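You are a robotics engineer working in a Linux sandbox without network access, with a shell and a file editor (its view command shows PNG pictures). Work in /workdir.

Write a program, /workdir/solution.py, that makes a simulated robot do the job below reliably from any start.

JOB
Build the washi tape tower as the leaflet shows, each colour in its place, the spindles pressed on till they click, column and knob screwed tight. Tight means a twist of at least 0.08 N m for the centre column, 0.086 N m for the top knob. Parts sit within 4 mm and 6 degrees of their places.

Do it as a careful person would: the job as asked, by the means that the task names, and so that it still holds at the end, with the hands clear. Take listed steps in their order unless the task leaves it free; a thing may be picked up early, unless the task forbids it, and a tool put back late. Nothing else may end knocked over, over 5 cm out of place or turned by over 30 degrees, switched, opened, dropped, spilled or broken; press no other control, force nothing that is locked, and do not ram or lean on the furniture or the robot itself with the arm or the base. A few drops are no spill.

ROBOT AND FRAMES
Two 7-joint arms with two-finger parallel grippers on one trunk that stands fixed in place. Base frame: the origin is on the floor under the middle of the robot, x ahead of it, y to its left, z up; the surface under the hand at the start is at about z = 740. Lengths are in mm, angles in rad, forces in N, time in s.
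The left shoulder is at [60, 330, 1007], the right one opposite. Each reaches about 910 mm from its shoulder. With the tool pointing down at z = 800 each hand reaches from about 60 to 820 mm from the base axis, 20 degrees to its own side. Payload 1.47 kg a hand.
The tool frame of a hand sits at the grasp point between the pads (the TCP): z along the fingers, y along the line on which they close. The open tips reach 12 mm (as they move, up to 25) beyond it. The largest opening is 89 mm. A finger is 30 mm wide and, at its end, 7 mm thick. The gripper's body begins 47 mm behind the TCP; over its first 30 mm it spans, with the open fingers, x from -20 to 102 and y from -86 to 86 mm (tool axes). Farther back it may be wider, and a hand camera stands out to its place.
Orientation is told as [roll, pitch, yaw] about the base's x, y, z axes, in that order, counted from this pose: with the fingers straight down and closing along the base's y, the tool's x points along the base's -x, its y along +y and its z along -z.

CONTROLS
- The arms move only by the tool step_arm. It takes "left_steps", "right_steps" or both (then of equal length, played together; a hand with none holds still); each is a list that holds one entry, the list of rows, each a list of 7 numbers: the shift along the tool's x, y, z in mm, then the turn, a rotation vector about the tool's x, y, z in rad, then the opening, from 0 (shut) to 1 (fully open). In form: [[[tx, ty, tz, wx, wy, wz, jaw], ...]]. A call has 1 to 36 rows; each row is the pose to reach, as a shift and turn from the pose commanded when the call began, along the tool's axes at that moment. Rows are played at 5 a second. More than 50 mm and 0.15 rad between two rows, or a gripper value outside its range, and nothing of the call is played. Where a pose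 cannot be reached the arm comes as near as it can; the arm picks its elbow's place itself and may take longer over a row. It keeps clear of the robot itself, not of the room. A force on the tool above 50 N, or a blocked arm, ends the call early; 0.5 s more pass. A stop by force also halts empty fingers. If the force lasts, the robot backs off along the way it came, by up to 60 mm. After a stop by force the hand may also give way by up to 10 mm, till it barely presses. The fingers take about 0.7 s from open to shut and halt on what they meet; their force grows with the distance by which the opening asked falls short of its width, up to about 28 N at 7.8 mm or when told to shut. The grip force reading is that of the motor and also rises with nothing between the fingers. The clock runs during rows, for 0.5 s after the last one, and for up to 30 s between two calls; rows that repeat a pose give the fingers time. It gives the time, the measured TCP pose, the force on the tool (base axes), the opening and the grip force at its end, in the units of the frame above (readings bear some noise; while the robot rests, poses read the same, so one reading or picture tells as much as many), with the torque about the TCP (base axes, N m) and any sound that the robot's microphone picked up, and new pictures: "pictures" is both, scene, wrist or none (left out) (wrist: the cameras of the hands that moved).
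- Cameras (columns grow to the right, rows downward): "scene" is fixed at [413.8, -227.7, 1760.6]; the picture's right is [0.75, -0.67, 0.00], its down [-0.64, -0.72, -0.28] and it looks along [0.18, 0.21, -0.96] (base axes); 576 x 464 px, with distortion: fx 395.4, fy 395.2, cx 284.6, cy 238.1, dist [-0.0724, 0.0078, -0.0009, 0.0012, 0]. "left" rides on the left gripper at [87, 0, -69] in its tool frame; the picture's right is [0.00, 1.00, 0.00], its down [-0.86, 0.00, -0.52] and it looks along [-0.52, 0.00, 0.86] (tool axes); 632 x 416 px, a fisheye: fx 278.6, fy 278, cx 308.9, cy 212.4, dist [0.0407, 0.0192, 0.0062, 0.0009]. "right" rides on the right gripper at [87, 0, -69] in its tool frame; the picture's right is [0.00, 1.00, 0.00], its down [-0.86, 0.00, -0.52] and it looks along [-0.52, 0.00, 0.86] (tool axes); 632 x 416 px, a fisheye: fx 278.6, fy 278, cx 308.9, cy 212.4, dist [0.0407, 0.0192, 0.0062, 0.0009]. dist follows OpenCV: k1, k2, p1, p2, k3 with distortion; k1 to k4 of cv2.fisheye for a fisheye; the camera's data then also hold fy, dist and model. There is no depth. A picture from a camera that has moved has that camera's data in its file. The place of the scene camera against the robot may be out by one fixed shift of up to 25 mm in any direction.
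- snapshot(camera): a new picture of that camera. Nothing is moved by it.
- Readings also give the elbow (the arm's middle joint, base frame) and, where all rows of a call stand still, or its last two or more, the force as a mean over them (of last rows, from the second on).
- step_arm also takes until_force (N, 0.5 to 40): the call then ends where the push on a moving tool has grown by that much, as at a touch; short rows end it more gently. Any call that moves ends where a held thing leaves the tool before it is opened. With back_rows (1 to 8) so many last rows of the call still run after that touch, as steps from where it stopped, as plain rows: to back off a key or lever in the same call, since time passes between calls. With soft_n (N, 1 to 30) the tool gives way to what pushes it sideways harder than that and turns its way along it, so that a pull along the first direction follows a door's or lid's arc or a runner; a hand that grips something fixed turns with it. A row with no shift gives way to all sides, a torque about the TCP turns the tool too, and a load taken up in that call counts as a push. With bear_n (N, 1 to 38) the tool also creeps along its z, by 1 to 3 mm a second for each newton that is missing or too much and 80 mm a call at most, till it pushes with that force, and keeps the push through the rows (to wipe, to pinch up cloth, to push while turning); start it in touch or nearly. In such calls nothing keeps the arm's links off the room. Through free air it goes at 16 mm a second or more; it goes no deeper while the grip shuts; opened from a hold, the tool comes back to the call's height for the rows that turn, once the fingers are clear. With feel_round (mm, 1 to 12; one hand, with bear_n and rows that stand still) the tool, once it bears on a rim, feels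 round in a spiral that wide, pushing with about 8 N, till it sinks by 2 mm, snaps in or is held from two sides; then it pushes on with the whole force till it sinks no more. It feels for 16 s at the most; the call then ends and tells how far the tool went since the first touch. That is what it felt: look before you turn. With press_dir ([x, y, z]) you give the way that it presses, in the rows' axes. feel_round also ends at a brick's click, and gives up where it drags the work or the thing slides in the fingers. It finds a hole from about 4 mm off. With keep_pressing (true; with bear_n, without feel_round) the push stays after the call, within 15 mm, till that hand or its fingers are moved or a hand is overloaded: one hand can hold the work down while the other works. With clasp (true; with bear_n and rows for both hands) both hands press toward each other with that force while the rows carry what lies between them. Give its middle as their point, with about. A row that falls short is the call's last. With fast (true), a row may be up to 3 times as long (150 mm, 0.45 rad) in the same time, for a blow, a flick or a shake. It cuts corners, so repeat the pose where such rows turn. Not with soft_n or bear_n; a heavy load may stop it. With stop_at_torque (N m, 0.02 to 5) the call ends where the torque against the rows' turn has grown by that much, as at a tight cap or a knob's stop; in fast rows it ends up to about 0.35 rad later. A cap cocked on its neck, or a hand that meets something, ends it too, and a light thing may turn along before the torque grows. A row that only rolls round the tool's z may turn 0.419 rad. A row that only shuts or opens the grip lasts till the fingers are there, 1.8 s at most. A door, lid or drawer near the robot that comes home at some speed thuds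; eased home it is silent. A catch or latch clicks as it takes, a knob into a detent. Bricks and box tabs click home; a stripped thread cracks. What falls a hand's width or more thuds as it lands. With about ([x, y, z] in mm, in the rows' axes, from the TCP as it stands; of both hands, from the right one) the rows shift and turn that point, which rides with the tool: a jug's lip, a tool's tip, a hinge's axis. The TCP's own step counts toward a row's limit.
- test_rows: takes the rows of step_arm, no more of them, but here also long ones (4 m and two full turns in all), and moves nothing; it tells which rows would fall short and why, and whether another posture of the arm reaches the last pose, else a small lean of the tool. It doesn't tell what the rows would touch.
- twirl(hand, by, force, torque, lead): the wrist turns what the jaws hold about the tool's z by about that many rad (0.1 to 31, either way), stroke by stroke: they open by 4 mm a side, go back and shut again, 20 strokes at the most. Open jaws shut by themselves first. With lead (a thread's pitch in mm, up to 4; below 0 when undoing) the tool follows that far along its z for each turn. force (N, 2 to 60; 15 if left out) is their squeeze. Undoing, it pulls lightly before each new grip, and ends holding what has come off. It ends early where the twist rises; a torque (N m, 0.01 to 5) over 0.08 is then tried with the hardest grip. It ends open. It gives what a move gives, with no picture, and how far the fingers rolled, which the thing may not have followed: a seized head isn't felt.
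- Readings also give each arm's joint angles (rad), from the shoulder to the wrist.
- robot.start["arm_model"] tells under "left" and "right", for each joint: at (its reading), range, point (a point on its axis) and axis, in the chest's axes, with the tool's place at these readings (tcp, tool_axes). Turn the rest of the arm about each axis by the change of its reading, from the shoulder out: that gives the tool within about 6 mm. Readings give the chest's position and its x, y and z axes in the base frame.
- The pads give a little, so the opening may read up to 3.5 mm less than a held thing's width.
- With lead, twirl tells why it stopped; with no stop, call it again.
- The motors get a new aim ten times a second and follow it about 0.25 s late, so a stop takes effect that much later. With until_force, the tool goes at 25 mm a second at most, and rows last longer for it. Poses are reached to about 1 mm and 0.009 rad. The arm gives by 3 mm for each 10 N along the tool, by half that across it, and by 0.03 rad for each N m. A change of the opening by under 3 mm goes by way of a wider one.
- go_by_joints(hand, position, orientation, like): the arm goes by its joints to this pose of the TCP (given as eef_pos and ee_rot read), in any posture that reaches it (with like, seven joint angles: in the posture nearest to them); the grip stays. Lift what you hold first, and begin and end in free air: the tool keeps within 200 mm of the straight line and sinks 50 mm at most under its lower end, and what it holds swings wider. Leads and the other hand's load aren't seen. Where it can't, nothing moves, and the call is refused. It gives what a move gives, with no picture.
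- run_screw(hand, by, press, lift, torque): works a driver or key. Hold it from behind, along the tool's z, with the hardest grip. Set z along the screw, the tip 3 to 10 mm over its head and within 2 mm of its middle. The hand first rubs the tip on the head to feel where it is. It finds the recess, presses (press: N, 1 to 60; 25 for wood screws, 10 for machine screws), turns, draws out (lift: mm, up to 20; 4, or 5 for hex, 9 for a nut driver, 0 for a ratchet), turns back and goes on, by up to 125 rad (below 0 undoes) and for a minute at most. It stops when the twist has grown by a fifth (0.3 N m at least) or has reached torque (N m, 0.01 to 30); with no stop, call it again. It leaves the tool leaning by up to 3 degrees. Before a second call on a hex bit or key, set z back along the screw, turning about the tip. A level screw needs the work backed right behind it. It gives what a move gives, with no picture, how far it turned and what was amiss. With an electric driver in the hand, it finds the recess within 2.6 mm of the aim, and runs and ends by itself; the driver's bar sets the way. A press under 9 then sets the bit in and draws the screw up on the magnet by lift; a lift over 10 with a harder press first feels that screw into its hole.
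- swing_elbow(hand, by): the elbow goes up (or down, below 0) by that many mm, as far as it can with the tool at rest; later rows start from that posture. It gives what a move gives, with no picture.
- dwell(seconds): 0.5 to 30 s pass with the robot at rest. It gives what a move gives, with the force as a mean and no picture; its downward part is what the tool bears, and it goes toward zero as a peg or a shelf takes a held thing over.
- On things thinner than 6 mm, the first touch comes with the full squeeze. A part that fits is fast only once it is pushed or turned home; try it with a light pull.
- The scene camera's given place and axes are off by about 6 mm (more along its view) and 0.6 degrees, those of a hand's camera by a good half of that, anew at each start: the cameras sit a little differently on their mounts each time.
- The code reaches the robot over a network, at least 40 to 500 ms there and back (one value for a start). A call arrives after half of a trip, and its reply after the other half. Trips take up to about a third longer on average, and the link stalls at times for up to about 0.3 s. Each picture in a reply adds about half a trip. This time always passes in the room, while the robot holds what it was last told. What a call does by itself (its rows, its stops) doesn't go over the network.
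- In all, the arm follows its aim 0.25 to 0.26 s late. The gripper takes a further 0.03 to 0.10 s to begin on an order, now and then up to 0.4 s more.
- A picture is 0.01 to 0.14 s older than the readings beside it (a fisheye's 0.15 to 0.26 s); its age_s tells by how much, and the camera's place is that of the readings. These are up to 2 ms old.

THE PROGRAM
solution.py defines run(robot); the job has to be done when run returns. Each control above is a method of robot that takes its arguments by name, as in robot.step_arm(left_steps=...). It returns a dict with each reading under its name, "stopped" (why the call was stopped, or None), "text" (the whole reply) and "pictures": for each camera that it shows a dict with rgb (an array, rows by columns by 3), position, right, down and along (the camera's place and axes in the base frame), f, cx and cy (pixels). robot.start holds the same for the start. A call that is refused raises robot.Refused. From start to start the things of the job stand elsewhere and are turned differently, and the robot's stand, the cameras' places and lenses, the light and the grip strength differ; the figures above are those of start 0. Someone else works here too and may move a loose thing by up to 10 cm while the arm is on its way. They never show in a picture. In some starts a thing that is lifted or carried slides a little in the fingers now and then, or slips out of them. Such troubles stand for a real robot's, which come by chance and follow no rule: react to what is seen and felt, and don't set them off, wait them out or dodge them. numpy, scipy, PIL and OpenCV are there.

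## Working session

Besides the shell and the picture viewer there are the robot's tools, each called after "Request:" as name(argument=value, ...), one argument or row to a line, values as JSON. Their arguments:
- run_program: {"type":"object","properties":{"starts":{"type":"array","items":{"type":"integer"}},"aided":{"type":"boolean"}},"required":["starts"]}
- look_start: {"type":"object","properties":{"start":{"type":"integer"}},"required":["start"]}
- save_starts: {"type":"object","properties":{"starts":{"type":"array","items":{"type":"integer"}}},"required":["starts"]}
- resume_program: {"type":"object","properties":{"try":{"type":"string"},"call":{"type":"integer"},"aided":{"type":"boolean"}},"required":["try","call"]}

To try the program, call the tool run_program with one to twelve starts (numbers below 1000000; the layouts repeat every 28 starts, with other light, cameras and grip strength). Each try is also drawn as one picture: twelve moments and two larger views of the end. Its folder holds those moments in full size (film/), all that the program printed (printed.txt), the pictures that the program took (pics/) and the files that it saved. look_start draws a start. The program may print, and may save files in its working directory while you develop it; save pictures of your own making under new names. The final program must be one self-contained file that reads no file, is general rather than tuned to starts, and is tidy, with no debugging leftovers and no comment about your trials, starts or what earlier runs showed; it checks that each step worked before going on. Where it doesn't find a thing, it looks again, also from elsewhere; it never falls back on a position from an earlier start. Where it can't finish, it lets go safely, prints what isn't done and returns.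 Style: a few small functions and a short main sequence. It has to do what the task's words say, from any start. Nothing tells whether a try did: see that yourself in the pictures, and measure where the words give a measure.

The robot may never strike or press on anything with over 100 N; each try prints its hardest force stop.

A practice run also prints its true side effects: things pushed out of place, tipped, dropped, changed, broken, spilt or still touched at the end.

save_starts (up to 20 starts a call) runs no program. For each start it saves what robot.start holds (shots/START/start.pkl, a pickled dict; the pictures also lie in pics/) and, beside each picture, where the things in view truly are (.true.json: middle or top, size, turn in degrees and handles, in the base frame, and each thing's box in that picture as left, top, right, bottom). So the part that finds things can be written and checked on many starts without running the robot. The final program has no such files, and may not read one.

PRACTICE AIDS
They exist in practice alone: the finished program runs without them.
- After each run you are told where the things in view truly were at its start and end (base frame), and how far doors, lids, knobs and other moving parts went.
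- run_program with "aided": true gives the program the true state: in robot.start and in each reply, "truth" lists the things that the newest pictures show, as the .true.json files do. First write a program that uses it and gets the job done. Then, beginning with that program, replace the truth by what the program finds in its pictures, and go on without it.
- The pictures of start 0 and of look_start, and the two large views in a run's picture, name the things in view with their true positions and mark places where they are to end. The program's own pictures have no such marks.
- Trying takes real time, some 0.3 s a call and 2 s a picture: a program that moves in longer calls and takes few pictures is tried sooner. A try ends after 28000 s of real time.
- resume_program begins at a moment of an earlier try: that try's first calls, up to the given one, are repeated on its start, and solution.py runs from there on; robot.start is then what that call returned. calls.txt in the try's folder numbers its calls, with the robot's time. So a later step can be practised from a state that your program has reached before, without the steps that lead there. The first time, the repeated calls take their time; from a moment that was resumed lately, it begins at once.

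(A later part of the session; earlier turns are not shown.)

```bash
cd /workdir; python3 - <<'E'
import json,pickle
for s in range(28):
    th={}
    for c in ['scene','left','right']:
        for t in json.load(open(f'/workdir/shots/{s}/pics/000_{c}.true.json'))['things']:
            th[(t['name'],tuple(t['centre']))]=t
    d=pickle.load(open(f'shots/{s}/start.pkl','rb'))
    print('start',s,len(th),d['left_eef_pos'],d['right_eef_pos'],d['chest position'], d['arm_model']['left']['point'][0])
    out=[]
    for k in sorted(th): 
        t=th[k]
        n=t['name'].split()[-1]
        if n=='roll' and t['tilt']==0: continue
        out.append(f"{n}{[int(x) for x in t['centre']]}"+(f" TILT{t['tilt']} yaw{t['yaw']}" if t['tilt'] else '')+(f" yaw{t['yaw']}" if n=='base' else ''))
    print('    ','; '.join(out))
E
```

```text
start 0 16 [409.0, 216.7, 1034.3] [436.4, -153.9, 1028.5] [-0.1, -0.1, 1007.0] [60.0, 330.0, 0.0]
     collar[546, -278, 753]; column[476, -210, 790]; spindle[412, -152, 774]; spindle[482, -258, 782]; spindle[494, 81, 782]; crown[704, -211, 753]; base[632, -39, 767] yaw-90.0
start 1 16 [461.7, 268.9, 999.4] [438.8, -147.5, 1057.1] [0.0, 0.0, 1006.9] [60.0, 330.0, 0.0]
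     collar[448, 91, 744]; column[779, -239, 790]; roll[454, 225, 754] TILT19 yaw155.0; roll[455, 34, 754] TILT20 yaw164.0; spindle[373, -165, 774]; spindle[428, -146, 754] TILT90 yaw89.0; spindle[542, -335, 774]; crown[669, -243, 753]; base[632, 11, 767] yaw-90.0
start 2 16 [368.8, 131.8, 1082.2] [426.9, -179.0, 1050.2] [-0.1, -0.0, 1006.9] [60.0, 330.0, 0.0]
     collar[455, -288, 750] TILT32 yaw-45.0; column[535, -276, 790]; spindle[410, -106, 774]; spindle[468, -378, 774]; spindle[468, -227, 782]; crown[685, -244, 753]; base[624, -86, 767] yaw2.0
start 3 16 [410.6, 213.5, 1038.9] [381.1, -90.8, 1083.9] [0.1, -0.1, 1007.1] [60.0, 330.0, 0.0]
     collar[669, -114, 753]; column[601, -200, 790]; roll[706, 319, 753] TILT16 yaw14.0; spindle[422, -90, 774]; spindle[478, -37, 782]; spindle[522, -349, 774]; crown[725, -239, 753]; base[632, 11, 767] yaw-90.0
start 4 16 [467.0, 259.4, 1013.6] [443.2, -132.9, 1048.9] [-0.0, 0.1, 1007.1] [60.0, 330.0, 0.0]
     collar[539, -386, 744]; column[417, -139, 781]; roll[448, 241, 753] TILT15 yaw-137.0; roll[799, 239, 752] TILT14 yaw162.0; spindle[596, 85, 782]; spindle[626, -244, 782]; spindle[672, -331, 782]; crown[726, -236, 753]; base[632, -39, 767] yaw-90.0
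start 5 16 [378.7, 99.9, 1087.4] [407.8, -219.1, 1045.2] [-0.0, 0.0, 1007.0] [60.0, 330.0, 0.0]
     collar[517, -45, 753]; column[364, -263, 781]; roll[500, 175, 752] TILT13 yaw-30.0; spindle[407, -353, 754] TILT90 yaw92.0; spindle[414, -246, 754] TILT90 yaw-97.0; spindle[530, -424, 782]; crown[648, -438, 753] TILT8 yaw106.0; base[632, -139, 767] yaw-90.0
start 6 16 [411.8, 211.3, 1054.7] [382.2, -84.9, 1062.4] [0.1, 0.1, 1007.2] [60.0, 330.0, 0.0]
     collar[668, 165, 753]; column[553, -193, 790]; roll[446, -187, 753] TILT15 yaw-103.0; spindle[412, -3, 774]; spindle[467, 53, 782]; spindle[550, -355, 774]; crown[729, -237, 753]; base[632, 11, 767] yaw-90.0
start 7 16 [411.1, 212.4, 1076.0] [435.4, -157.2, 1008.4] [-0.1, -0.1, 1007.0] [60.0, 330.0, 0.0]
     collar[555, -181, 753]; column[600, -398, 781]; roll[448, 179, 753] TILT16 yaw-99.0; roll[523, 270, 753] TILT16 yaw162.0; spindle[419, -144, 754] TILT90 yaw95.0; spindle[500, -68, 782]; spindle[555, -254, 782]; crown[734, -227, 753]; base[632, -39, 767] yaw-90.0
start 8 16 [442.8, 134.1, 1061.6] [407.7, -219.0, 1092.6] [0.1, -0.1, 1007.0] [60.0, 330.0, 0.0]
     collar[586, -260, 753]; column[679, -320, 790]; roll[457, -19, 755] TILT22 yaw139.0; roll[579, 163, 755] TILT21 yaw139.0; spindle[415, -125, 774]; spindle[440, -179, 774]; spindle[520, -335, 782]; crown[382, -343, 744]; base[632, -139, 767] yaw-90.0
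start 9 16 [412.1, 210.6, 1055.6] [371.5, -123.9, 1098.4] [-0.0, 0.0, 1006.8] [60.0, 330.0, 0.0]
     collar[632, -368, 744]; column[674, -231, 790]; roll[500, 76, 753] TILT16 yaw-7.0; spindle[437, -133, 774]; spindle[520, -242, 782]; spindle[744, -103, 782]; crown[779, -218, 753]; base[682, 11, 767] yaw-90.0
start 10 16 [427.6, 176.6, 1060.0] [358.2, -158.4, 1097.7] [-0.1, -0.2, 1007.1] [60.0, 330.0, 0.0]
     collar[618, 94, 753]; column[567, -438, 749] TILT92 yaw178.0; roll[491, -20, 752] TILT13 yaw172.0; spindle[412, -231, 774]; spindle[473, -148, 754] TILT90 yaw-88.0; spindle[519, -337, 782]; crown[782, -295, 753]; base[638, -47, 767] yaw87.0
start 11 16 [446.8, 121.0, 1042.4] [405.2, -223.3, 1040.4] [-0.0, -0.1, 1007.0] [60.0, 330.0, 0.0]
     collar[493, -354, 753]; column[476, 45, 790]; spindle[402, -198, 774]; spindle[521, -123, 782]; spindle[650, -365, 782]; crown[737, -318, 753]; base[632, -89, 767] yaw-90.0
start 12 16 [472.0, 288.8, 1006.3] [495.5, -84.0, 1024.2] [-0.0, -0.0, 1006.9] [60.0, 330.0, 0.0]
     collar[694, -49, 753]; column[779, -179, 790]; roll[744, 363, 755] TILT20 yaw-159.0; spindle[499, 49, 782]; spindle[570, -105, 782]; spindle[735, -231, 782]; crown[685, -144, 753]; base[650, 98, 767] yaw93.0
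start 13 16 [374.9, 113.2, 1101.4] [403.4, -226.6, 1085.1] [-0.1, 0.1, 1007.1] [60.0, 330.0, 0.0]
     collar[564, -237, 753]; column[598, -452, 781]; roll[442, 149, 752] TILT13 yaw149.0; spindle[394, -244, 774]; spindle[430, -329, 774]; spindle[466, -230, 782]; crown[704, -360, 753]; base[632, -89, 767] yaw-90.0
start 14 16 [402.3, 228.7, 1085.7] [371.6, -123.4, 1078.0] [-0.0, -0.2, 1006.8] [60.0, 330.0, 0.0]
     collar[358, 167, 744]; column[413, 123, 781]; roll[599, 275, 752] TILT13 yaw120.0; spindle[515, -325, 782]; spindle[541, -409, 774]; spindle[585, -271, 782]; crown[685, -244, 753]; base[632, -39, 767] yaw-90.0
start 15 16 [473.1, 248.1, 1019.5] [376.4, -108.4, 1071.5] [0.1, -0.0, 1007.0] [60.0, 330.0, 0.0]
     collar[637, 125, 753]; column[413, -32, 781]; roll[444, 193, 752] TILT14 yaw29.0; roll[451, -155, 754] TILT17 yaw0.0; roll[530, 262, 755] TILT21 yaw-23.0; spindle[357, -51, 774]; spindle[410, -234, 774]; spindle[547, -198, 782]; crown[721, -271, 753]; base[611, -19, 767] yaw-95.0
start 16 16 [367.7, 134.9, 1088.7] [374.9, -113.0, 1087.3] [0.1, -0.0, 1007.0] [60.0, 330.0, 0.0]
     collar[363, 79, 744]; column[723, -312, 790]; roll[444, 208, 752] TILT13 yaw156.0; spindle[438, -51, 774]; spindle[501, -285, 782]; spindle[525, -232, 782]; crown[640, -330, 753]; base[632, -39, 767] yaw-90.0
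start 17 16 [463.0, 260.9, 1053.6] [429.0, -174.2, 1056.8] [-0.1, -0.1, 1007.0] [60.0, 330.0, 0.0]
     collar[737, 179, 753]; column[609, -337, 781]; roll[454, 162, 754] TILT19 yaw-157.0; spindle[502, -256, 782]; spindle[545, -169, 782]; spindle[583, -61, 782]; crown[685, -194, 753]; base[603, 70, 767] yaw90.0
start 18 16 [421.4, 190.9, 1080.3] [418.8, -196.7, 1057.4] [0.1, 0.0, 1006.9] [60.0, 330.0, 0.0]
     collar[595, 30, 753]; column[420, -7, 781]; spindle[373, -222, 774]; spindle[508, -49, 782]; spindle[553, -247, 782]; crown[680, -390, 753]; base[629, -96, 767] yaw-90.0
start 19 16 [398.8, 234.9, 1093.2] [386.5, -64.9, 1062.7] [-0.0, 0.0, 1007.1] [60.0, 330.0, 0.0]
     collar[639, 180, 753]; column[773, 32, 790]; roll[446, 343, 753] TILT14 yaw-67.0; roll[648, 364, 754] TILT19 yaw99.0; spindle[339, -114, 774]; spindle[409, -44, 774]; spindle[409, 38, 774]; crown[596, -151, 753]; base[626, 44, 767] yaw-85.0
start 20 16 [440.5, 142.1, 1062.0] [430.0, -171.3, 1004.3] [-0.1, -0.0, 1006.9] [60.0, 330.0, 0.0]
     collar[470, 53, 744]; column[804, -78, 790]; roll[621, 217, 754] TILT17 yaw-124.0; spindle[466, -295, 774]; spindle[570, -193, 782]; spindle[581, -464, 774]; crown[700, -369, 753]; base[682, -89, 767] yaw-90.0
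start 21 16 [411.9, 211.0, 1085.1] [443.9, -130.4, 1050.5] [-0.0, -0.0, 1007.0] [60.0, 330.0, 0.0]
     collar[494, -84, 753]; column[834, -212, 750] TILT92 yaw91.0; spindle[355, -169, 774]; spindle[617, 125, 782]; spindle[715, -332, 754] TILT90 yaw178.0; crown[684, -194, 753]; base[632, 11, 767] yaw-90.0
start 22 16 [407.5, 219.4, 1052.0] [366.2, -138.4, 1078.7] [0.0, 0.1, 1007.1] [60.0, 330.0, 0.0]
     collar[568, -211, 753]; column[705, 32, 790]; spindle[494, -367, 782]; spindle[507, -320, 782]; spindle[596, -438, 774]; crown[718, -329, 753]; base[632, -89, 767] yaw-90.0
start 23 16 [427.4, 177.5, 1059.5] [409.4, -215.7, 1023.4] [-0.1, 0.1, 1006.9] [60.0, 330.0, 0.0]
     collar[414, -91, 744]; column[698, -332, 790]; roll[800, 214, 752] TILT13 yaw-179.0; spindle[419, -152, 754] TILT90 yaw91.0; spindle[430, -38, 774]; spindle[447, -217, 774]; crown[553, -410, 744]; base[632, -39, 767] yaw-90.0
start 24 16 [400.9, 369.9, 1033.0] [460.6, -43.8, 1013.5] [-0.0, -0.1, 1007.0] [60.0, 330.0, 0.0]
     collar[538, 147, 753]; column[794, 74, 790]; roll[517, 375, 752] TILT13 yaw63.0; roll[637, 375, 752] TILT13 yaw-85.0; spindle[465, 52, 774]; spindle[613, -151, 782]; spindle[660, -61, 782]; crown[755, -307, 744]; base[682, 61, 767] yaw-90.0
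start 25 16 [412.9, 209.0, 1068.5] [423.4, -187.2, 1021.9] [0.1, 0.1, 1007.0] [60.0, 330.0, 0.0]
     collar[518, -285, 753]; column[620, 75, 790]; roll[620, 272, 753] TILT15 yaw174.0; roll[740, 278, 752] TILT12 yaw31.0; spindle[438, -129, 774]; spindle[516, 58, 782]; spindle[603, -281, 782]; crown[685, -244, 753]; base[632, -39, 767] yaw-90.0
start 26 16 [424.9, 182.8, 1032.4] [451.7, -101.3, 993.2] [0.1, 0.2, 1007.1] [60.0, 330.0, 0.0]
     collar[495, 154, 753]; column[471, -228, 790]; spindle[314, -113, 774]; spindle[409, -222, 774]; spindle[776, -201, 782]; crown[685, -194, 753]; base[632, 11, 767] yaw-90.0
start 27 16 [456.7, 276.6, 1003.1] [382.9, -82.4, 1099.2] [-0.2, -0.1, 1006.9] [60.0, 330.0, 0.0]
     collar[477, 199, 753]; column[708, -298, 781]; roll[444, 257, 752] TILT13 yaw4.0; spindle[435, 32, 774]; spindle[570, -126, 782]; spindle[759, 17, 782]; crown[727, -202, 753]; base[632, 11, 767] yaw-90.0
```

```bash
cd /workdir; cat > lib_base.py <<'E'
import numpy as np, cv2, pickle
from scipy.spatial.transform import Rotation as Rot
R0=np.diag([-1.,1.,-1.])
def rpy2R(rpy): return Rot.from_euler('xyz',rpy).as_matrix()@R0
def R2rpy(R): return Rot.from_matrix(R@R0.T).as_euler('xyz')
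class Arm:
    def __init__(s,robot,side):
        s.r=robot; s.side=side; st=robot.start
        s.p=np.array(st[side+'_eef_pos'],float); s.R=rpy2R(st[side+'_ee_rot']); s.jaw=min(1,st[side+'_width']/88.7); s.last=st
    def go(s,p=None,R=None,jaw=None,step=45,astep=0.14,hold=0,pics='none',**kw):
        p=s.p if p is None else np.array(p,float); R=s.R if R is None else R; jaw=s.jaw if jaw is None else jaw
        d=s.R.T@(p-s.p); w=Rot.from_matrix(s.R.T@R).as_rotvec()
        n=int(max(1,np.ceil(np.linalg.norm(d)/step),np.ceil(np.linalg.norm(w)/astep)))
        rows=[[*(d*k/n),*(w*k/n),jaw] for k in range(1,n+1)]
        rows+= [rows[-1]]*hold
        rows=[[float(x) for x in r] for r in rows]
        o=s.r.step_arm(**{s.side+'_steps':[rows]},pictures=pics,**kw)
        s.last=o; s.jaw=jaw
        if o['stopped']:
            s.p=np.array(o[s.side+'_eef_pos'],float); s.R=rpy2R(o[s.side+'_ee_rot'])
        else: s.p=p; s.R=R
        return o
E
cat lib_base.py > solution.py; cat >> solution.py <<'E'
def run(robot):
    print([m for m in dir(robot) if not m.startswith('_')])
    print(robot.start.get('truth'))
    A=Arm(robot,'right')
    for p,rpy in [((700,-80,1000),(0,-0.4,0)),((800,0,980),(0,-0.5,0)),((830,30,930),(0,-0.5,0)),((830,-80,930),(0,-0.5,0)),((830,-170,930),(0,-0.5,0)),
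        ((800,30,880),(0,-0.3,0)),((800,-80,880),(0,-0.3,0)),((800,-170,880),(0,-0.3,0)),((632,-39,900),(0,0,0)),((632,-39,830),(0,0,0)),((704,-211,830),(0,0,0)),((546,-278,850),(0,0,0)),((476,-210,870),(0,0,0)),((600,-420,820),(0,0,0))]:
        o=A.go(p,rpy2R(rpy),pics='wrist',hold=2)
        print(o['text'])
E
```

```text
(no output)
```

Request:
run_program(
  starts=[0],
  aided=true,
)

```text
start 0: the program ran to its end; ended at 26 s after 14 calls; force stops 0; side effects: none; picture: runs/003_start0/film.png
truly, at the start (base frame, mm): tower base middle [632.0, -39.0, 767.0], turned -90.0 degrees; new washi roll middle [476.0, -11.0, 756.0], turned 125.0 degrees; new washi roll middle [602.0, 324.0, 747.0], turned -80.0 degrees; new washi roll middle [852.0, 208.0, 747.0], turned -13.0 degrees; new washi roll middle [767.0, 18.0, 756.0], turned -138.0 degrees; new washi roll middle [374.0, 214.0, 747.0], turned 173.0 degrees; new washi roll middle [723.0, 216.0, 756.0], turned -168.0 degrees; new washi roll middle [655.0, 230.0, 756.0], turned 111.0 degrees; new washi roll middle [519.0, 319.0, 747.0], turned 178.0 degrees; new washi roll middle [626.0, 158.0, 756.0], turned 138.0 degrees; three-armed crown middle [704.0, -211.0, 753.0], turned 31.0 degrees; brass collar middle [546.0, -278.0, 753.0], turned -79.0 degrees; centre column middle [476.0, -210.0, 790.0], turned -157.0 degrees; tape spindle middle [412.0, -152.0, 774.0], turned 66.0 degrees; tape spindle middle [482.0, -258.0, 782.0], turned 83.0 degrees; tape spindle middle [494.0, 81.0, 782.0], turned -2.0 degrees
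truly, at the end (base frame, mm): tower base middle [632.0, -39.0, 767.0], turned -90.0 degrees; new washi roll middle [476.0, -11.0, 756.0], turned 125.0 degrees; new washi roll middle [602.0, 324.0, 747.0], turned -80.0 degrees; new washi roll middle [852.0, 208.0, 747.0], turned -13.0 degrees; new washi roll middle [767.0, 18.0, 756.0], turned -138.0 degrees; new washi roll middle [374.0, 214.0, 747.0], turned 173.0 degrees; new washi roll middle [723.0, 216.0, 756.0], turned -168.0 degrees; new washi roll middle [655.0, 230.0, 756.0], turned 111.0 degrees; new washi roll middle [519.0, 319.0, 747.0], turned 178.0 degrees; new washi roll middle [626.0, 158.0, 756.0], turned 138.0 degrees; three-armed crown middle [704.0, -211.0, 753.0], turned 31.0 degrees; brass collar middle [546.0, -278.0, 753.0], turned -79.0 degrees; centre column middle [476.0, -210.0, 790.0], turned -157.0 degrees; tape spindle middle [412.0, -152.0, 774.0], turned 66.0 degrees; tape spindle middle [482.0, -258.0, 782.0], turned 83.0 degrees; tape spindle middle [494.0, 81.0, 782.0], turned -2.0 degrees
1.0, 0.0, 0.0], [0.0, 1.0, 0.0], [0.0, 0.0, 1.0]]
time_s: 21.8
left_eef_pos: [409.0, 216.5, 1034.3]
left_ee_rot: [0.0, 0.0, 0.002]
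left_force: [0.0, 0.4, -0.7]
left_mean force: [0.43, 0.3, -0.23]
left_moment: [0.0, 0.02, 0.0]
left_width: 88.7
left_grasp_force: 0.1
left_joint angles: [0.656, -0.398, -0.286, 2.222, -0.113, 1.306, -2.719]
left_elbow: [16.3, 383.2, 1295.7]
right_eef_pos: [513.4, -320.8, 891.6]
right_ee_rot: [0.005, -0.01, 0.002]
right_force: [-0.2, 0.6, -0.7]
right_mean force: [-0.34, 0.33, 0.22]
right_moment: [0.0, 0.0, -0.01]
right_width: 88.8
right_grasp_force: 0.0
right_joint angles: [-1.086, 0.077, 1.115, 2.234, -0.084, 0.866, -3.061]
right_elbow: [122.1, -347.2, 1298.5]
right joints allow a turn about the tool's z of: [6.109, -0.698]
chest position: [-0.1, -0.1, 1007.0]
chest axes: [[1.0, 0.0, 0.0], [0.0, 1.0, 0.0], [0.0, 0.0, 1.0]]
time_s: 23.7
left_eef_pos: [409.0, 216.4, 1034.2]
left_ee_rot: [0.0, 0.0, 0.0]
left_force: [-0.3, -1.6, -0.9]
left_mean force: [0.06, -0.15, 0.18]
left_moment: [-0.02, -0.01, 0.0]
left_width: 88.7
left_grasp_force: 0.0
left_joint angles: [0.656, -0.398, -0.286, 2.222, -0.113, 1.306, -2.719]
left_elbow: [16.3, 383.2, 1295.7]
right_eef_pos: [442.6, -253.7, 910.7]
right_ee_rot: [0.005, -0.01, 0.002]
right_force: [0.2, -1.1, 0.8]
right_mean force: [-0.3, 0.16, -0.03]
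right_moment: [0.0, -0.04, -0.01]
right_width: 88.8
right_grasp_force: 0.1
right_joint angles: [-1.908, 0.372, 2.15, 2.416, -0.379, 0.96, -2.648]
right_elbow: [76.5, -418.7, 1289.7]
right joints allow a turn about the tool's z of: [5.934, -0.873]
chest position: [-0.1, -0.1, 1007.0]
chest axes: [[1.0, 0.0, 0.0], [0.0, 1.0, 0.0], [0.0, 0.0, 1.0]]
time_s: 25.9
left_eef_pos: [409.0, 216.4, 1034.3]
left_ee_rot: [0.0, 0.0, 0.002]
left_force: [0.1, -0.5, -0.1]
left_mean force: [0.19, 0.15, 0.41]
left_moment: [0.03, -0.04, 0.0]
left_width: 88.7
left_grasp_force: 0.1
left_joint angles: [0.656, -0.398, -0.286, 2.222, -0.113, 1.306, -2.719]
left_elbow: [16.3, 383.2, 1295.7]
right_eef_pos: [568.8, -461.4, 862.1]
right_ee_rot: [0.005, -0.01, 0.002]
right_force: [0.2, -0.7, -0.2]
right_mean force: [0.49, -0.56, 0.28]
right_moment: [-0.02, 0.02, -0.05]
right_width: 88.8
right_grasp_force: 0.1
right_joint angles: [-1.229, 0.588, 1.108, 1.944, -0.623, 0.998, -2.974]
right_elbow: [166.7, -487.5, 1238.6]
right joints allow a turn about the tool's z of: [6.283, -0.349]
chest position: [-0.1, -0.1, 1007.0]
chest axes: [[1.0, 0.0, 0.0], [0.0, 1.0, 0.0], [0.0, 0.0, 1.0]]
```

```bash
cd /workdir; ls runs/003_start0 runs/003_start0/pics; head -c 600 runs/003_start0/printed.txt; echo; grep -v "^left\|^chest" runs/003_start0/printed.txt | sed -n 3,200p | grep -v "force\|moment\|width" | cut -c1-300; cat runs/003_start0/calls.txt | cut -c1-200
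```

```text
runs/003_start0:
calls.txt
film
film.png
pics
printed.txt
solution.py

runs/003_start0/pics:
000_left.json
000_left.png
000_right.json
000_right.png
000_scene.json
000_scene.png
001_right.json
001_right.png
002_right.json
002_right.png
003_right.json
003_right.png
005_right.json
005_right.png
006_right.json
006_right.png
007_right.json
007_right.png
008_right.json
008_right.png
010_right.json
010_right.png
011_right.json
011_right.png
012_right.json
012_right.png
013_right.json
013_right.png
015_right.json
015_right.png
016_right.json
016_right.png
017_right.json
017_right.png
['Refused', 'start']
[{'name': 'tower base', 'centre': [632.0, -39.0, 767.0], 'size': [164.0, 164.0, 36.0], 'yaw': -90.0, 'tilt': 0, 'foot_top_z': [749.0, 784.0]}, {'name': 'new washi roll', 'centre': [476.0, -11.0, 756.0], 'size': [44.0, 44.0, 15.0], 'yaw': 125.0, 'tilt': 0, 'foot_top_z': [749.0, 764.0]}, {'name': 'new washi roll', 'centre': [602.0, 324.0, 747.0], 'size': [44.0, 44.0, 15.0], 'yaw': -80.0, 'tilt': 0, 'foot_top_z': [740.0, 755.0]}, {'name': 'new washi roll', 'centre': [852.0, 208.0, 747.0], 'size': [44.0, 44.0, 15.0], 'yaw': -13.0, 'tilt': 0, 'foot_top_z': [740.0, 755.0]}, {'na
time_s: 2.4
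right_eef_pos: [702.2, -80.2, 998.0]
right_ee_rot: [0.0, -0.4, 0.005]
right_joint angles: [1.037, 0.635, -0.864, 1.433, 0.421, 0.901, -2.978]
right_elbow: [195.4, -176.9, 1224.5]
right joints allow a turn about the tool's z of: [6.283, -0.175]
time_s: 4.5
right_eef_pos: [793.5, -5.3, 984.7]
right_ee_rot: [0.003, -0.494, -0.004]
right_joint angles: [0.585, 1.203, -0.674, 0.346, 0.44, 1.203, -2.742]
right_elbow: [317.6, -197.5, 1072.1]
right hand out of reach, approached as far as the arm can: row 3 (row 3: the arm is stretched; short by 9.0 mm and 0.0 rad)
right joints allow a turn about the tool's z of: [5.76, -0.349]
time_s: 6.2
right_eef_pos: [796.0, -0.5, 974.5]
right_ee_rot: [0.009, -0.499, -0.004]
right_joint angles: [0.599, 1.18, -0.593, 0.419, 0.36, 1.141, -2.735]
right_elbow: [310.9, -192.1, 1079.2]
right hand out of reach, approached as far as the arm can: row 1 (row 1: the arm is stretched; short by 23.0 mm and 0.0 rad)
right joints allow a turn about the tool's z of: [5.76, -0.349]
time_s: 7.9
right_eef_pos: [796.8, -110.2, 974.5]
right_ee_rot: [0.007, -0.497, -0.004]
right_joint angles: [0.667, 0.829, -0.588, 1.11, 0.36, 0.826, -2.974]
right_elbow: [271.3, -203.3, 1174.5]
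right joints allow a turn about the tool's z of: [6.283, -0.349]
time_s: 9.3
right_eef_pos: [796.0, -202.3, 974.4]
right_ee_rot: [0.007, -0.499, 0.0]
right_joint angles: [0.461, 0.672, -0.387, 1.311, 0.22, 0.709, -3.063]
right_elbow: [265.6, -252.9, 1205.1]
right joints allow a turn about the tool's z of: [6.283, -0.349]
time_s: 11.2
right_eef_pos: [768.1, -10.5, 923.6]
right_ee_rot: [0.003, -0.311, 0.002]
right_joint angles: [0.517, 1.176, -0.25, 0.436, 0.103, 1.255, -2.709]
right_elbow: [319.4, -199.8, 1070.5]
right hand out of reach, approached as far as the arm can: row 5 (row 5: the arm is stretched; short by 9.0 mm and 0.017 rad)
right joints allow a turn about the tool's z of: [5.76, -0.349]
time_s: 12.8
right_eef_pos: [767.1, -120.5, 923.8]
right_ee_rot: [0.003, -0.311, 0.002]
right_joint angles: [0.454, 0.794, -0.237, 1.129, 0.098, 0.935, -2.878]
right_elbow: [285.7, -235.4, 1175.3]
right joints allow a turn about the tool's z of: [6.283, -0.349]
time_s: 14.2
right_eef_pos: [764.6, -211.7, 923.7]
right_ee_rot: [0.003, -0.311, 0.002]
right_joint angles: [0.328, 0.679, -0.213, 1.318, 0.11, 0.848, -3.023]
right_elbow: [275.5, -269.1, 1202.6]
right joints allow a turn about the tool's z of: [6.283, -0.175]
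time_s: 16.2
right_eef_pos: [598.8, -82.0, 945.8]
right_ee_rot: [0.005, -0.01, 0.002]
right_joint angles: [0.576, 0.429, -0.18, 1.543, 0.082, 1.166, -2.763]
right_elbow: [205.9, -245.2, 1250.0]
right joints allow a turn about the tool's z of: [6.283, -0.349]
time_s: 17.6
right_eef_pos: [599.2, -80.0, 873.4]
right_ee_rot: [0.005, -0.01, 0.002]
right_joint angles: [0.599, 0.504, -0.201, 1.646, 0.115, 0.991, -2.782]
right_elbow: [219.3, -233.2, 1238.5]
right joints allow a turn about the tool's z of: [6.283, -0.349]
time_s: 19.6
right_eef_pos: [672.1, -253.1, 874.3]
right_ee_rot: [0.005, -0.01, 0.002]
right_joint angles: [0.209, 0.576, -0.11, 1.52, 0.075, 1.038, -3.063]
right_elbow: [260.4, -292.9, 1222.3]
right joints allow a turn about the tool's z of: [6.283, 0.0]
time_s: 21.8
right_eef_pos: [513.4, -320.8, 891.6]
right_ee_rot: [0.005, -0.01, 0.002]
right_joint angles: [-1.086, 0.077, 1.115, 2.234, -0.084, 0.866, -3.061]
right_elbow: [122.1, -347.2, 1298.5]
right joints allow a turn about the tool's z of: [6.109, -0.698]
time_s: 23.7
right_eef_pos: [442.6, -253.7, 910.7]
right_ee_rot: [0.005, -0.01, 0.002]
right_joint angles: [-1.908, 0.372, 2.15, 2.416, -0.379, 0.96, -2.648]
right_elbow: [76.5, -418.7, 1289.7]
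right joints allow a turn about the tool's z of: [5.934, -0.873]
time_s: 25.9
right_eef_pos: [568.8, -461.4, 862.1]
right_ee_rot: [0.005, -0.01, 0.002]
right_joint angles: [-1.229, 0.588, 1.108, 1.944, -0.623, 0.998, -2.974]
right_elbow: [166.7, -487.5, 1238.6]
right joints allow a turn about the tool's z of: [6.283, -0.349]
1 2.4 s step_arm
2 4.5 s step_arm
3 6.2 s step_arm
4 7.9 s step_arm
5 9.3 s step_arm
6 11.2 s step_arm
7 12.8 s step_arm
8 14.2 s step_arm
9 16.2 s step_arm
10 17.6 s step_arm
11 19.6 s step_arm
12 21.8 s step_arm
13 23.7 s step_arm
14 25.9 s step_arm
```

View /workdir/runs/003_start0/film.png

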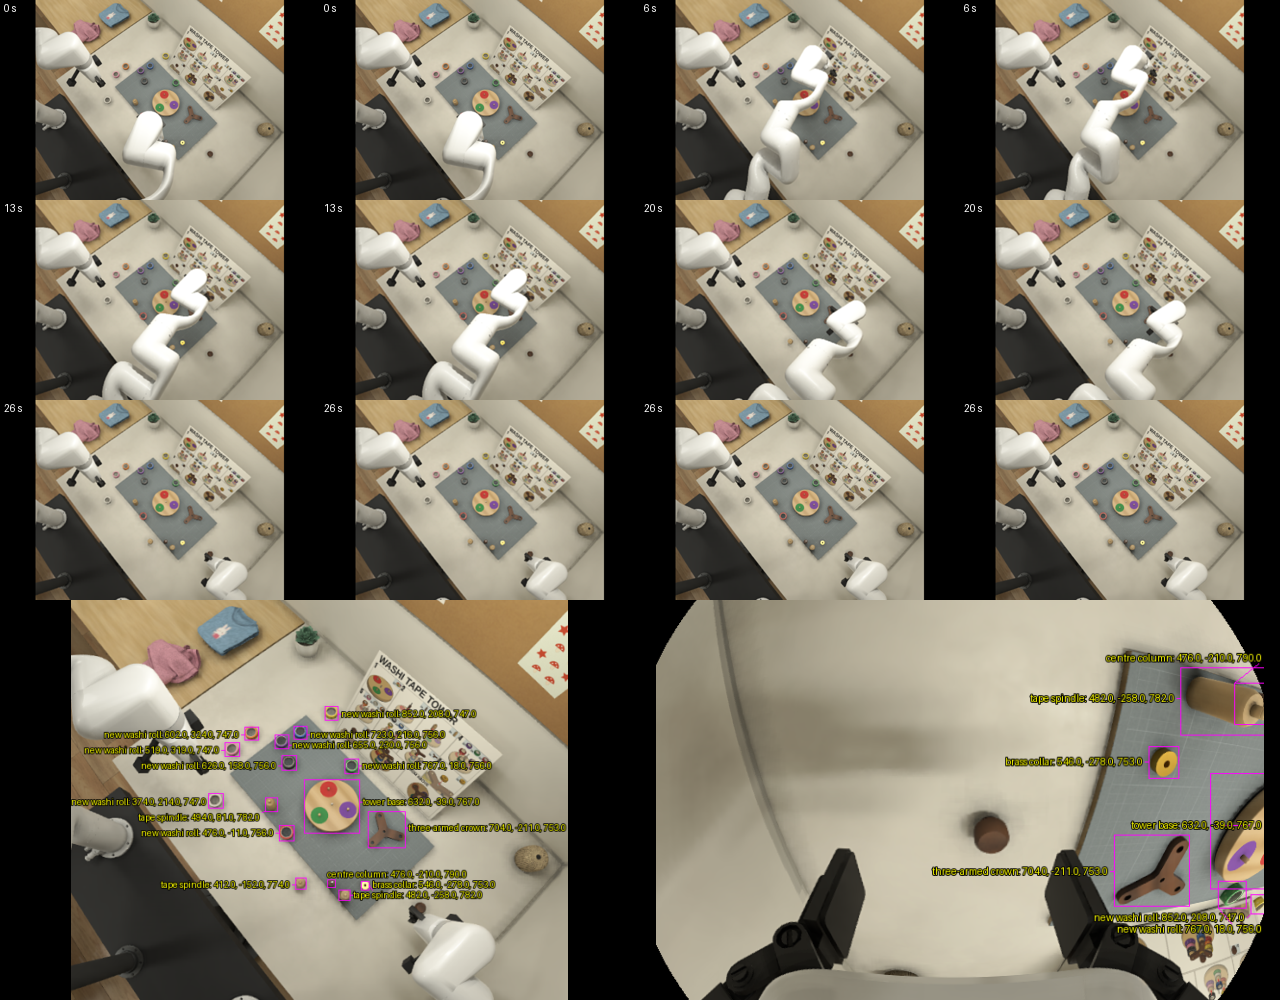

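```bash
cd /workdir; python3 - <<'E'
import cv2,numpy as np,glob
fs=sorted(glob.glob('runs/003_start0/pics/*_right.png'))[1:]
ims=[cv2.rotate(cv2.imread(f),cv2.ROTATE_180) for f in fs]
cv2.imwrite('view/a.png',np.vstack([np.hstack(ims[i*2:i*2+2]) for i in range(4)]))
cv2.imwrite('view/b.png',np.vstack([np.hstack(ims[8+i*2:8+i*2+2]) for i in range(3)]))
E
```

```text
(no output)
```

View /workdir/view/a.png

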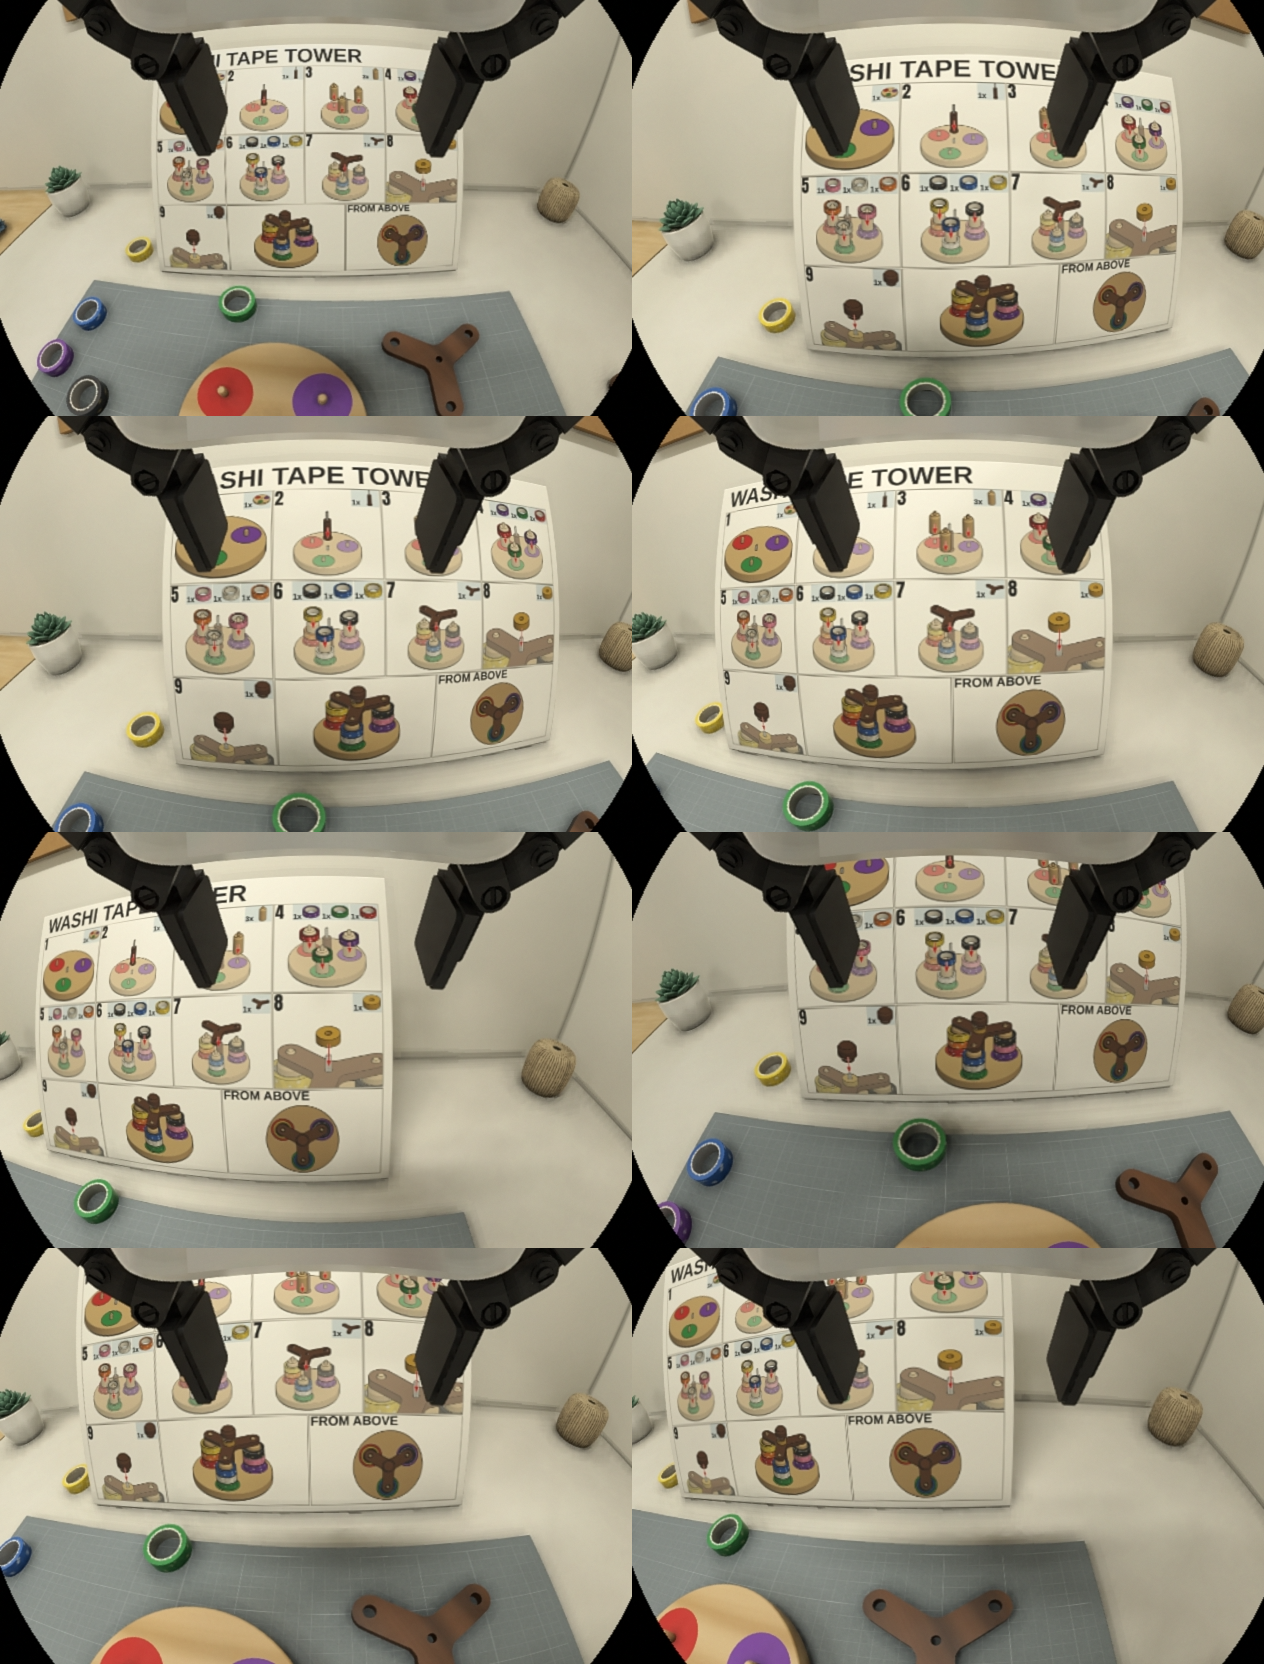

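View /workdir/view/b.png

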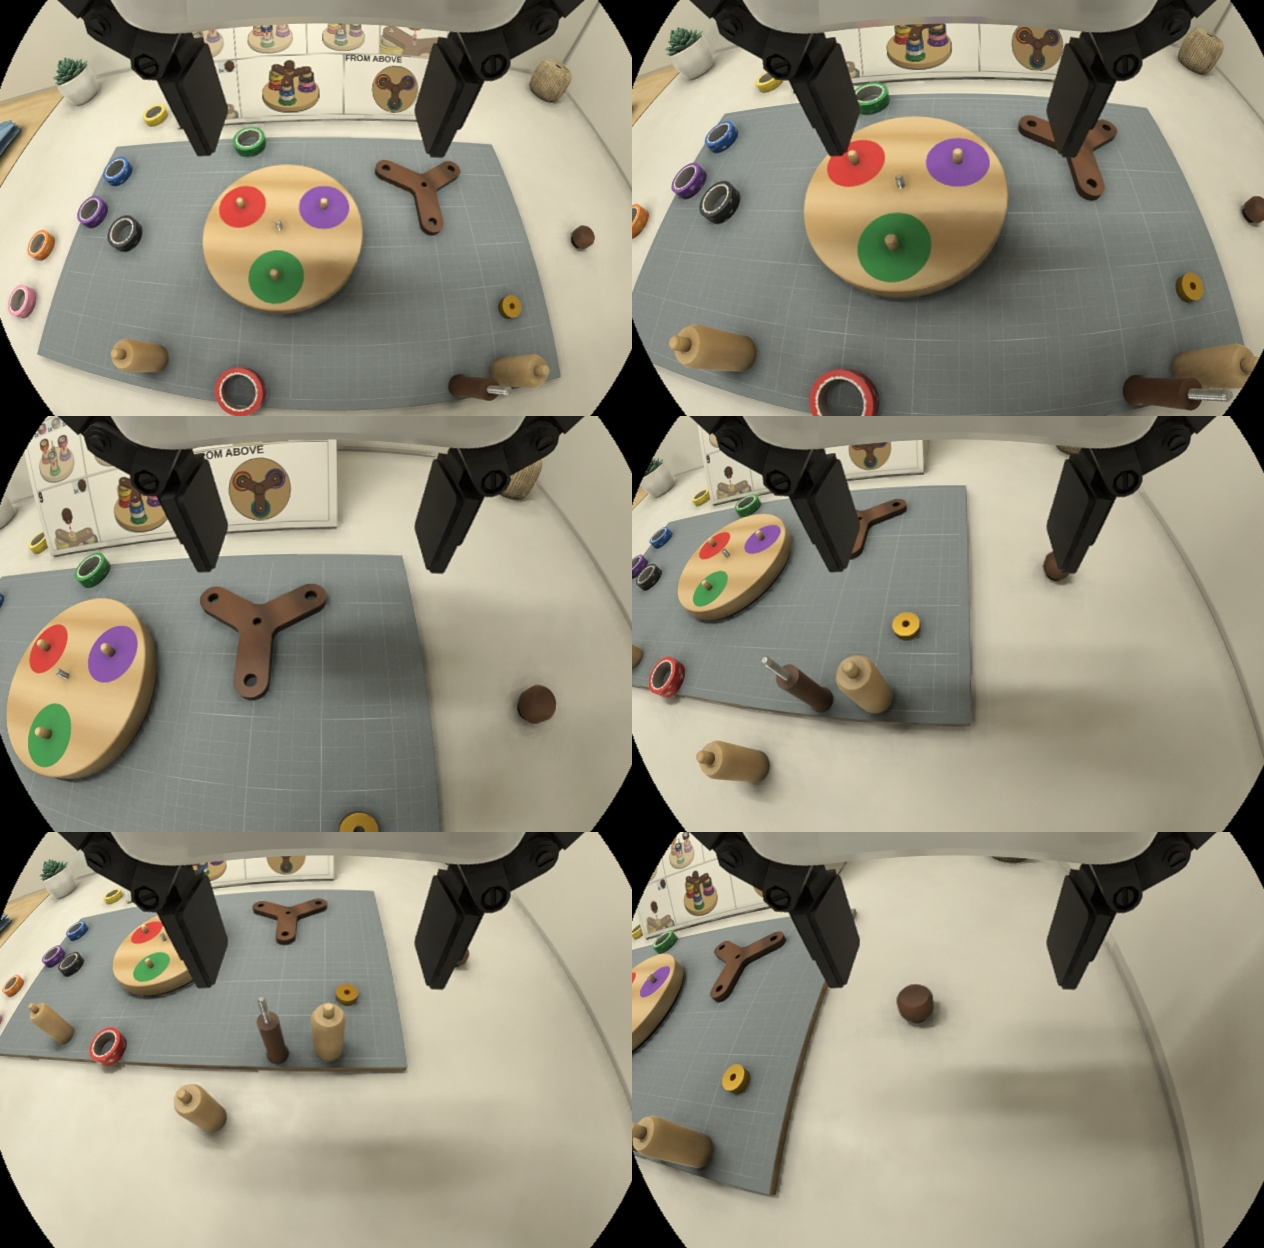

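```bash
cd /workdir; python3 - <<'E'
import cv2,numpy as np,glob
fs=sorted(glob.glob('runs/003_start0/pics/*_right.png'))[1:]
ims=[cv2.rotate(cv2.imread(f),cv2.ROTATE_180) for f in fs]
a=cv2.resize(ims[2][160:360,160:560],None,fx=4,fy=4,interpolation=cv2.INTER_CUBIC)
b=cv2.resize(ims[4][60:260,20:420],None,fx=4,fy=4,interpolation=cv2.INTER_CUBIC)
cv2.imwrite('view/a.png',np.vstack([a,b]))
E
```

```text
(no output)
```

View /workdir/view/a.png

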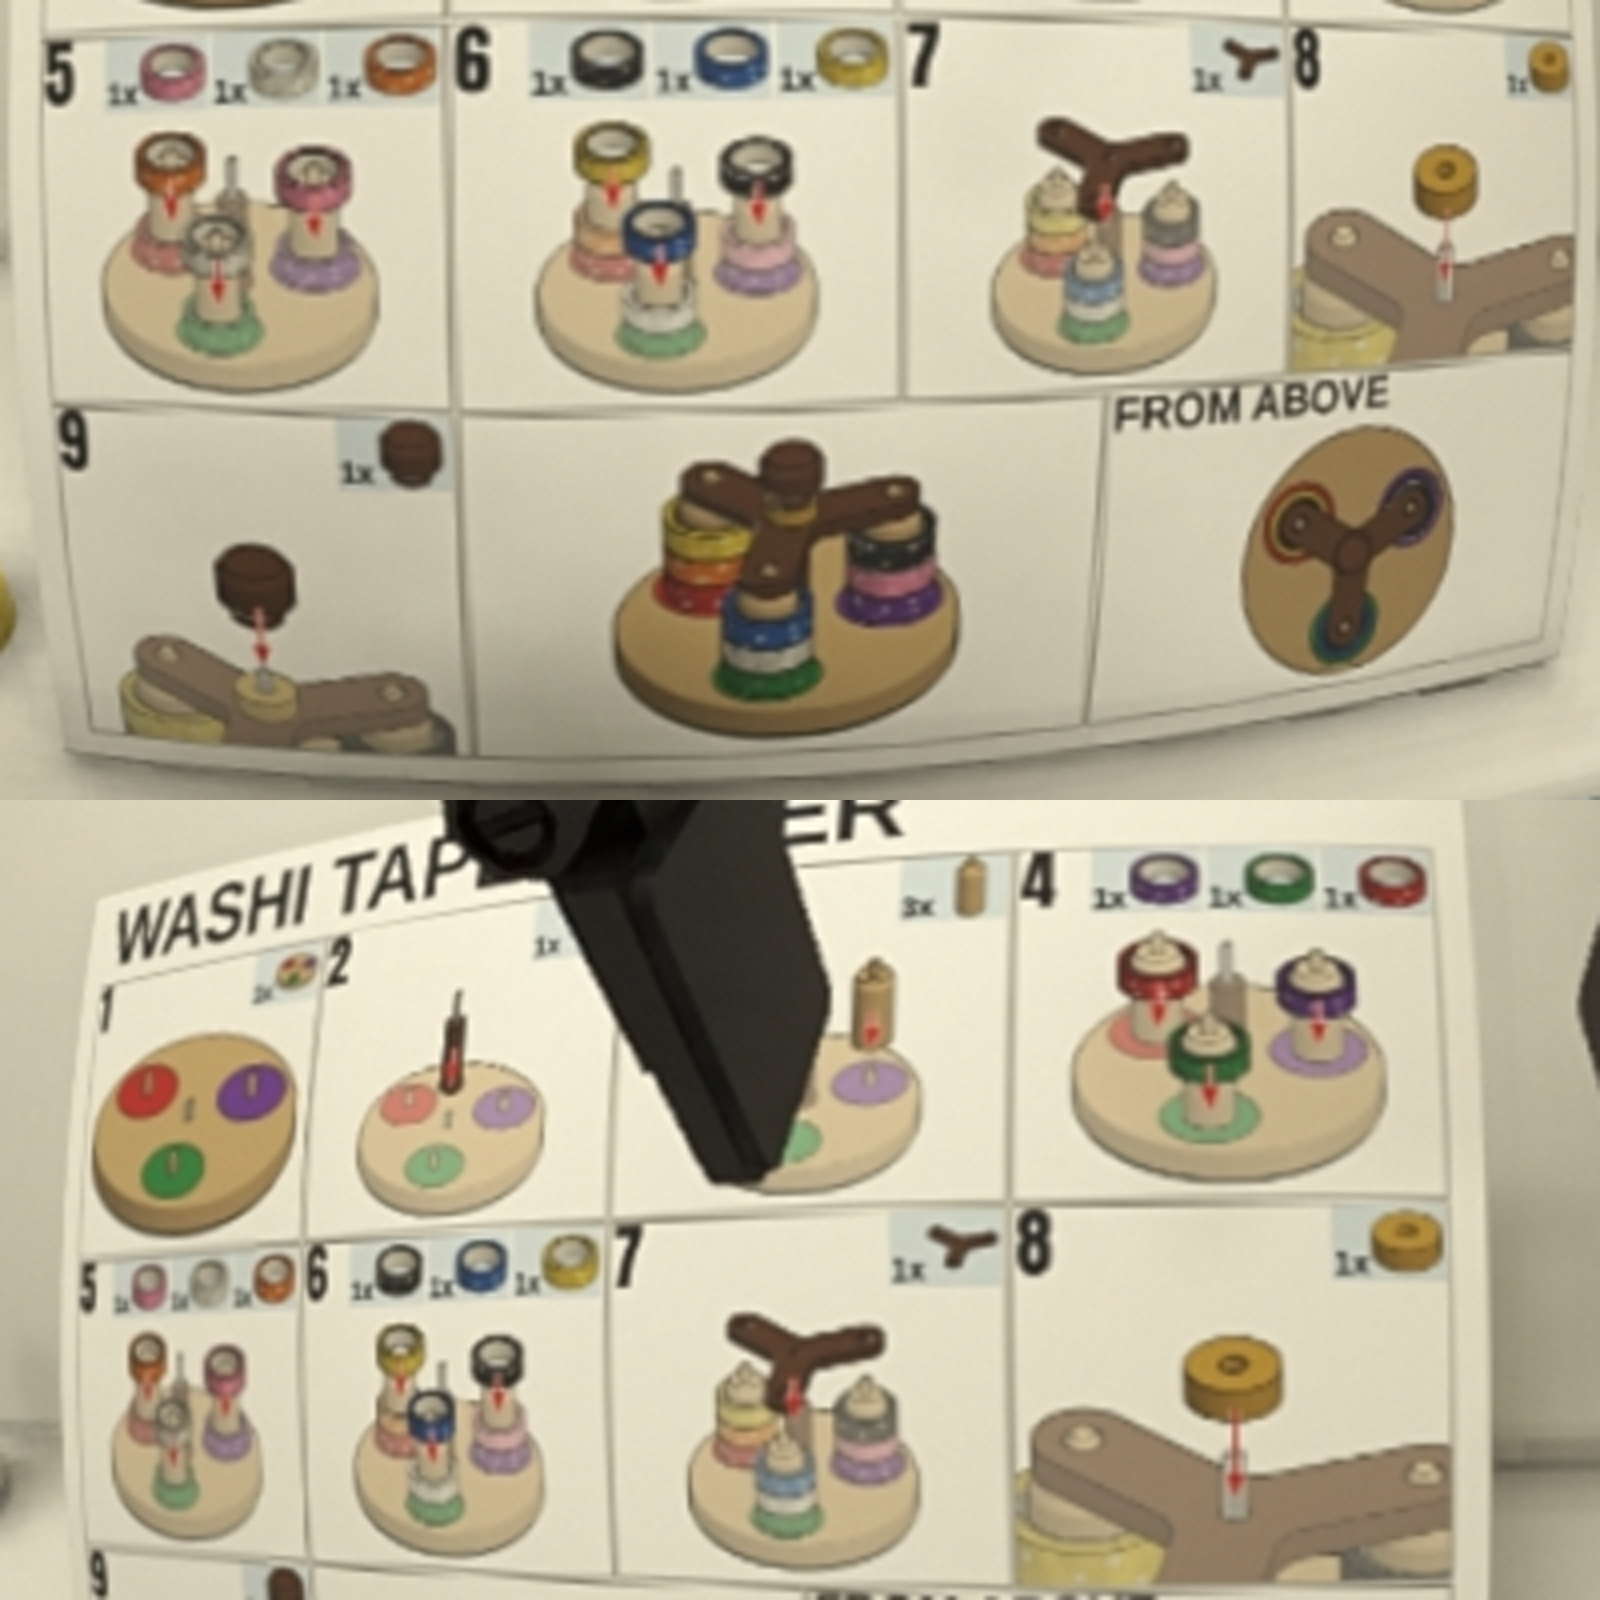

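```bash
cd /workdir; cat > cam.py <<'E'
import numpy as np, cv2, json
def load(path):
    c=json.load(open(path.replace('.png','.json')))
    for k in ('position','right','down','along','dist'): c[k]=np.array(c[k],float)
    c['rgb']=cv2.imread(path)[:,:,::-1].copy()
    return c
def project(c,P):
    P=np.asarray(P,float); d=P-c['position']
    x,y,z=d@c['right'],d@c['down'],d@c['along']
    k=c['dist']
    if c['model']=='fisheye':
        r=np.hypot(x,y)+1e-9; t=np.arctan2(r,z); t2=t*t
        s=t*(1+t2*(k[0]+t2*(k[1]+t2*(k[2]+t2*k[3]))))/r
        u,v=x*s,y*s
    else:
        x,y=x/z,y/z; r2=x*x+y*y; s=1+r2*(k[0]+r2*(k[1]+r2*k[4]))
        u=x*s+2*k[2]*x*y+k[3]*(r2+2*x*x); v=y*s+k[2]*(r2+2*y*y)+2*k[3]*x*y
    return np.stack([c['cx']+c['f']*u,c['cy']+c['fy']*v],-1)
def ortho(c,x0,x1,y0,y1,z,res=1.0,slope=0):
    xs=np.arange(x1,x0,-res); ys=np.arange(y1,y0,-res)
    X,Y=np.meshgrid(xs,ys,indexing='ij')
    uv=project(c,np.stack([X,Y,z+slope*(X-x0)],-1)).astype(np.float32)
    return cv2.remap(c['rgb'],uv[...,0],uv[...,1],cv2.INTER_CUBIC)
E
python3 - <<'E'
from cam import *
T=[]
for s in range(28):
    c=load(f'shots/{s}/pics/000_scene.png')
    T.append(cv2.putText(ortho(c,800,1060,-350,300,750,1.4,1.0),str(s),(5,20),0,0.7,(255,0,0),2))
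cv2.imwrite('view/a.png',np.vstack([np.hstack(T[i*4:i*4+4]) for i in range(7)])[:,:,::-1])
T=[]
for s in range(28):
    c=load(f'shots/{s}/pics/000_scene.png')
    T.append(cv2.putText(ortho(c,250,950,-560,500,750,2.4),str(s),(5,20),0,0.7,(255,0,0),2))
cv2.imwrite('view/b.png',np.vstack([np.hstack(T[i*4:i*4+4]) for i in range(7)])[:,:,::-1])
E
```

```text
(no output)
```

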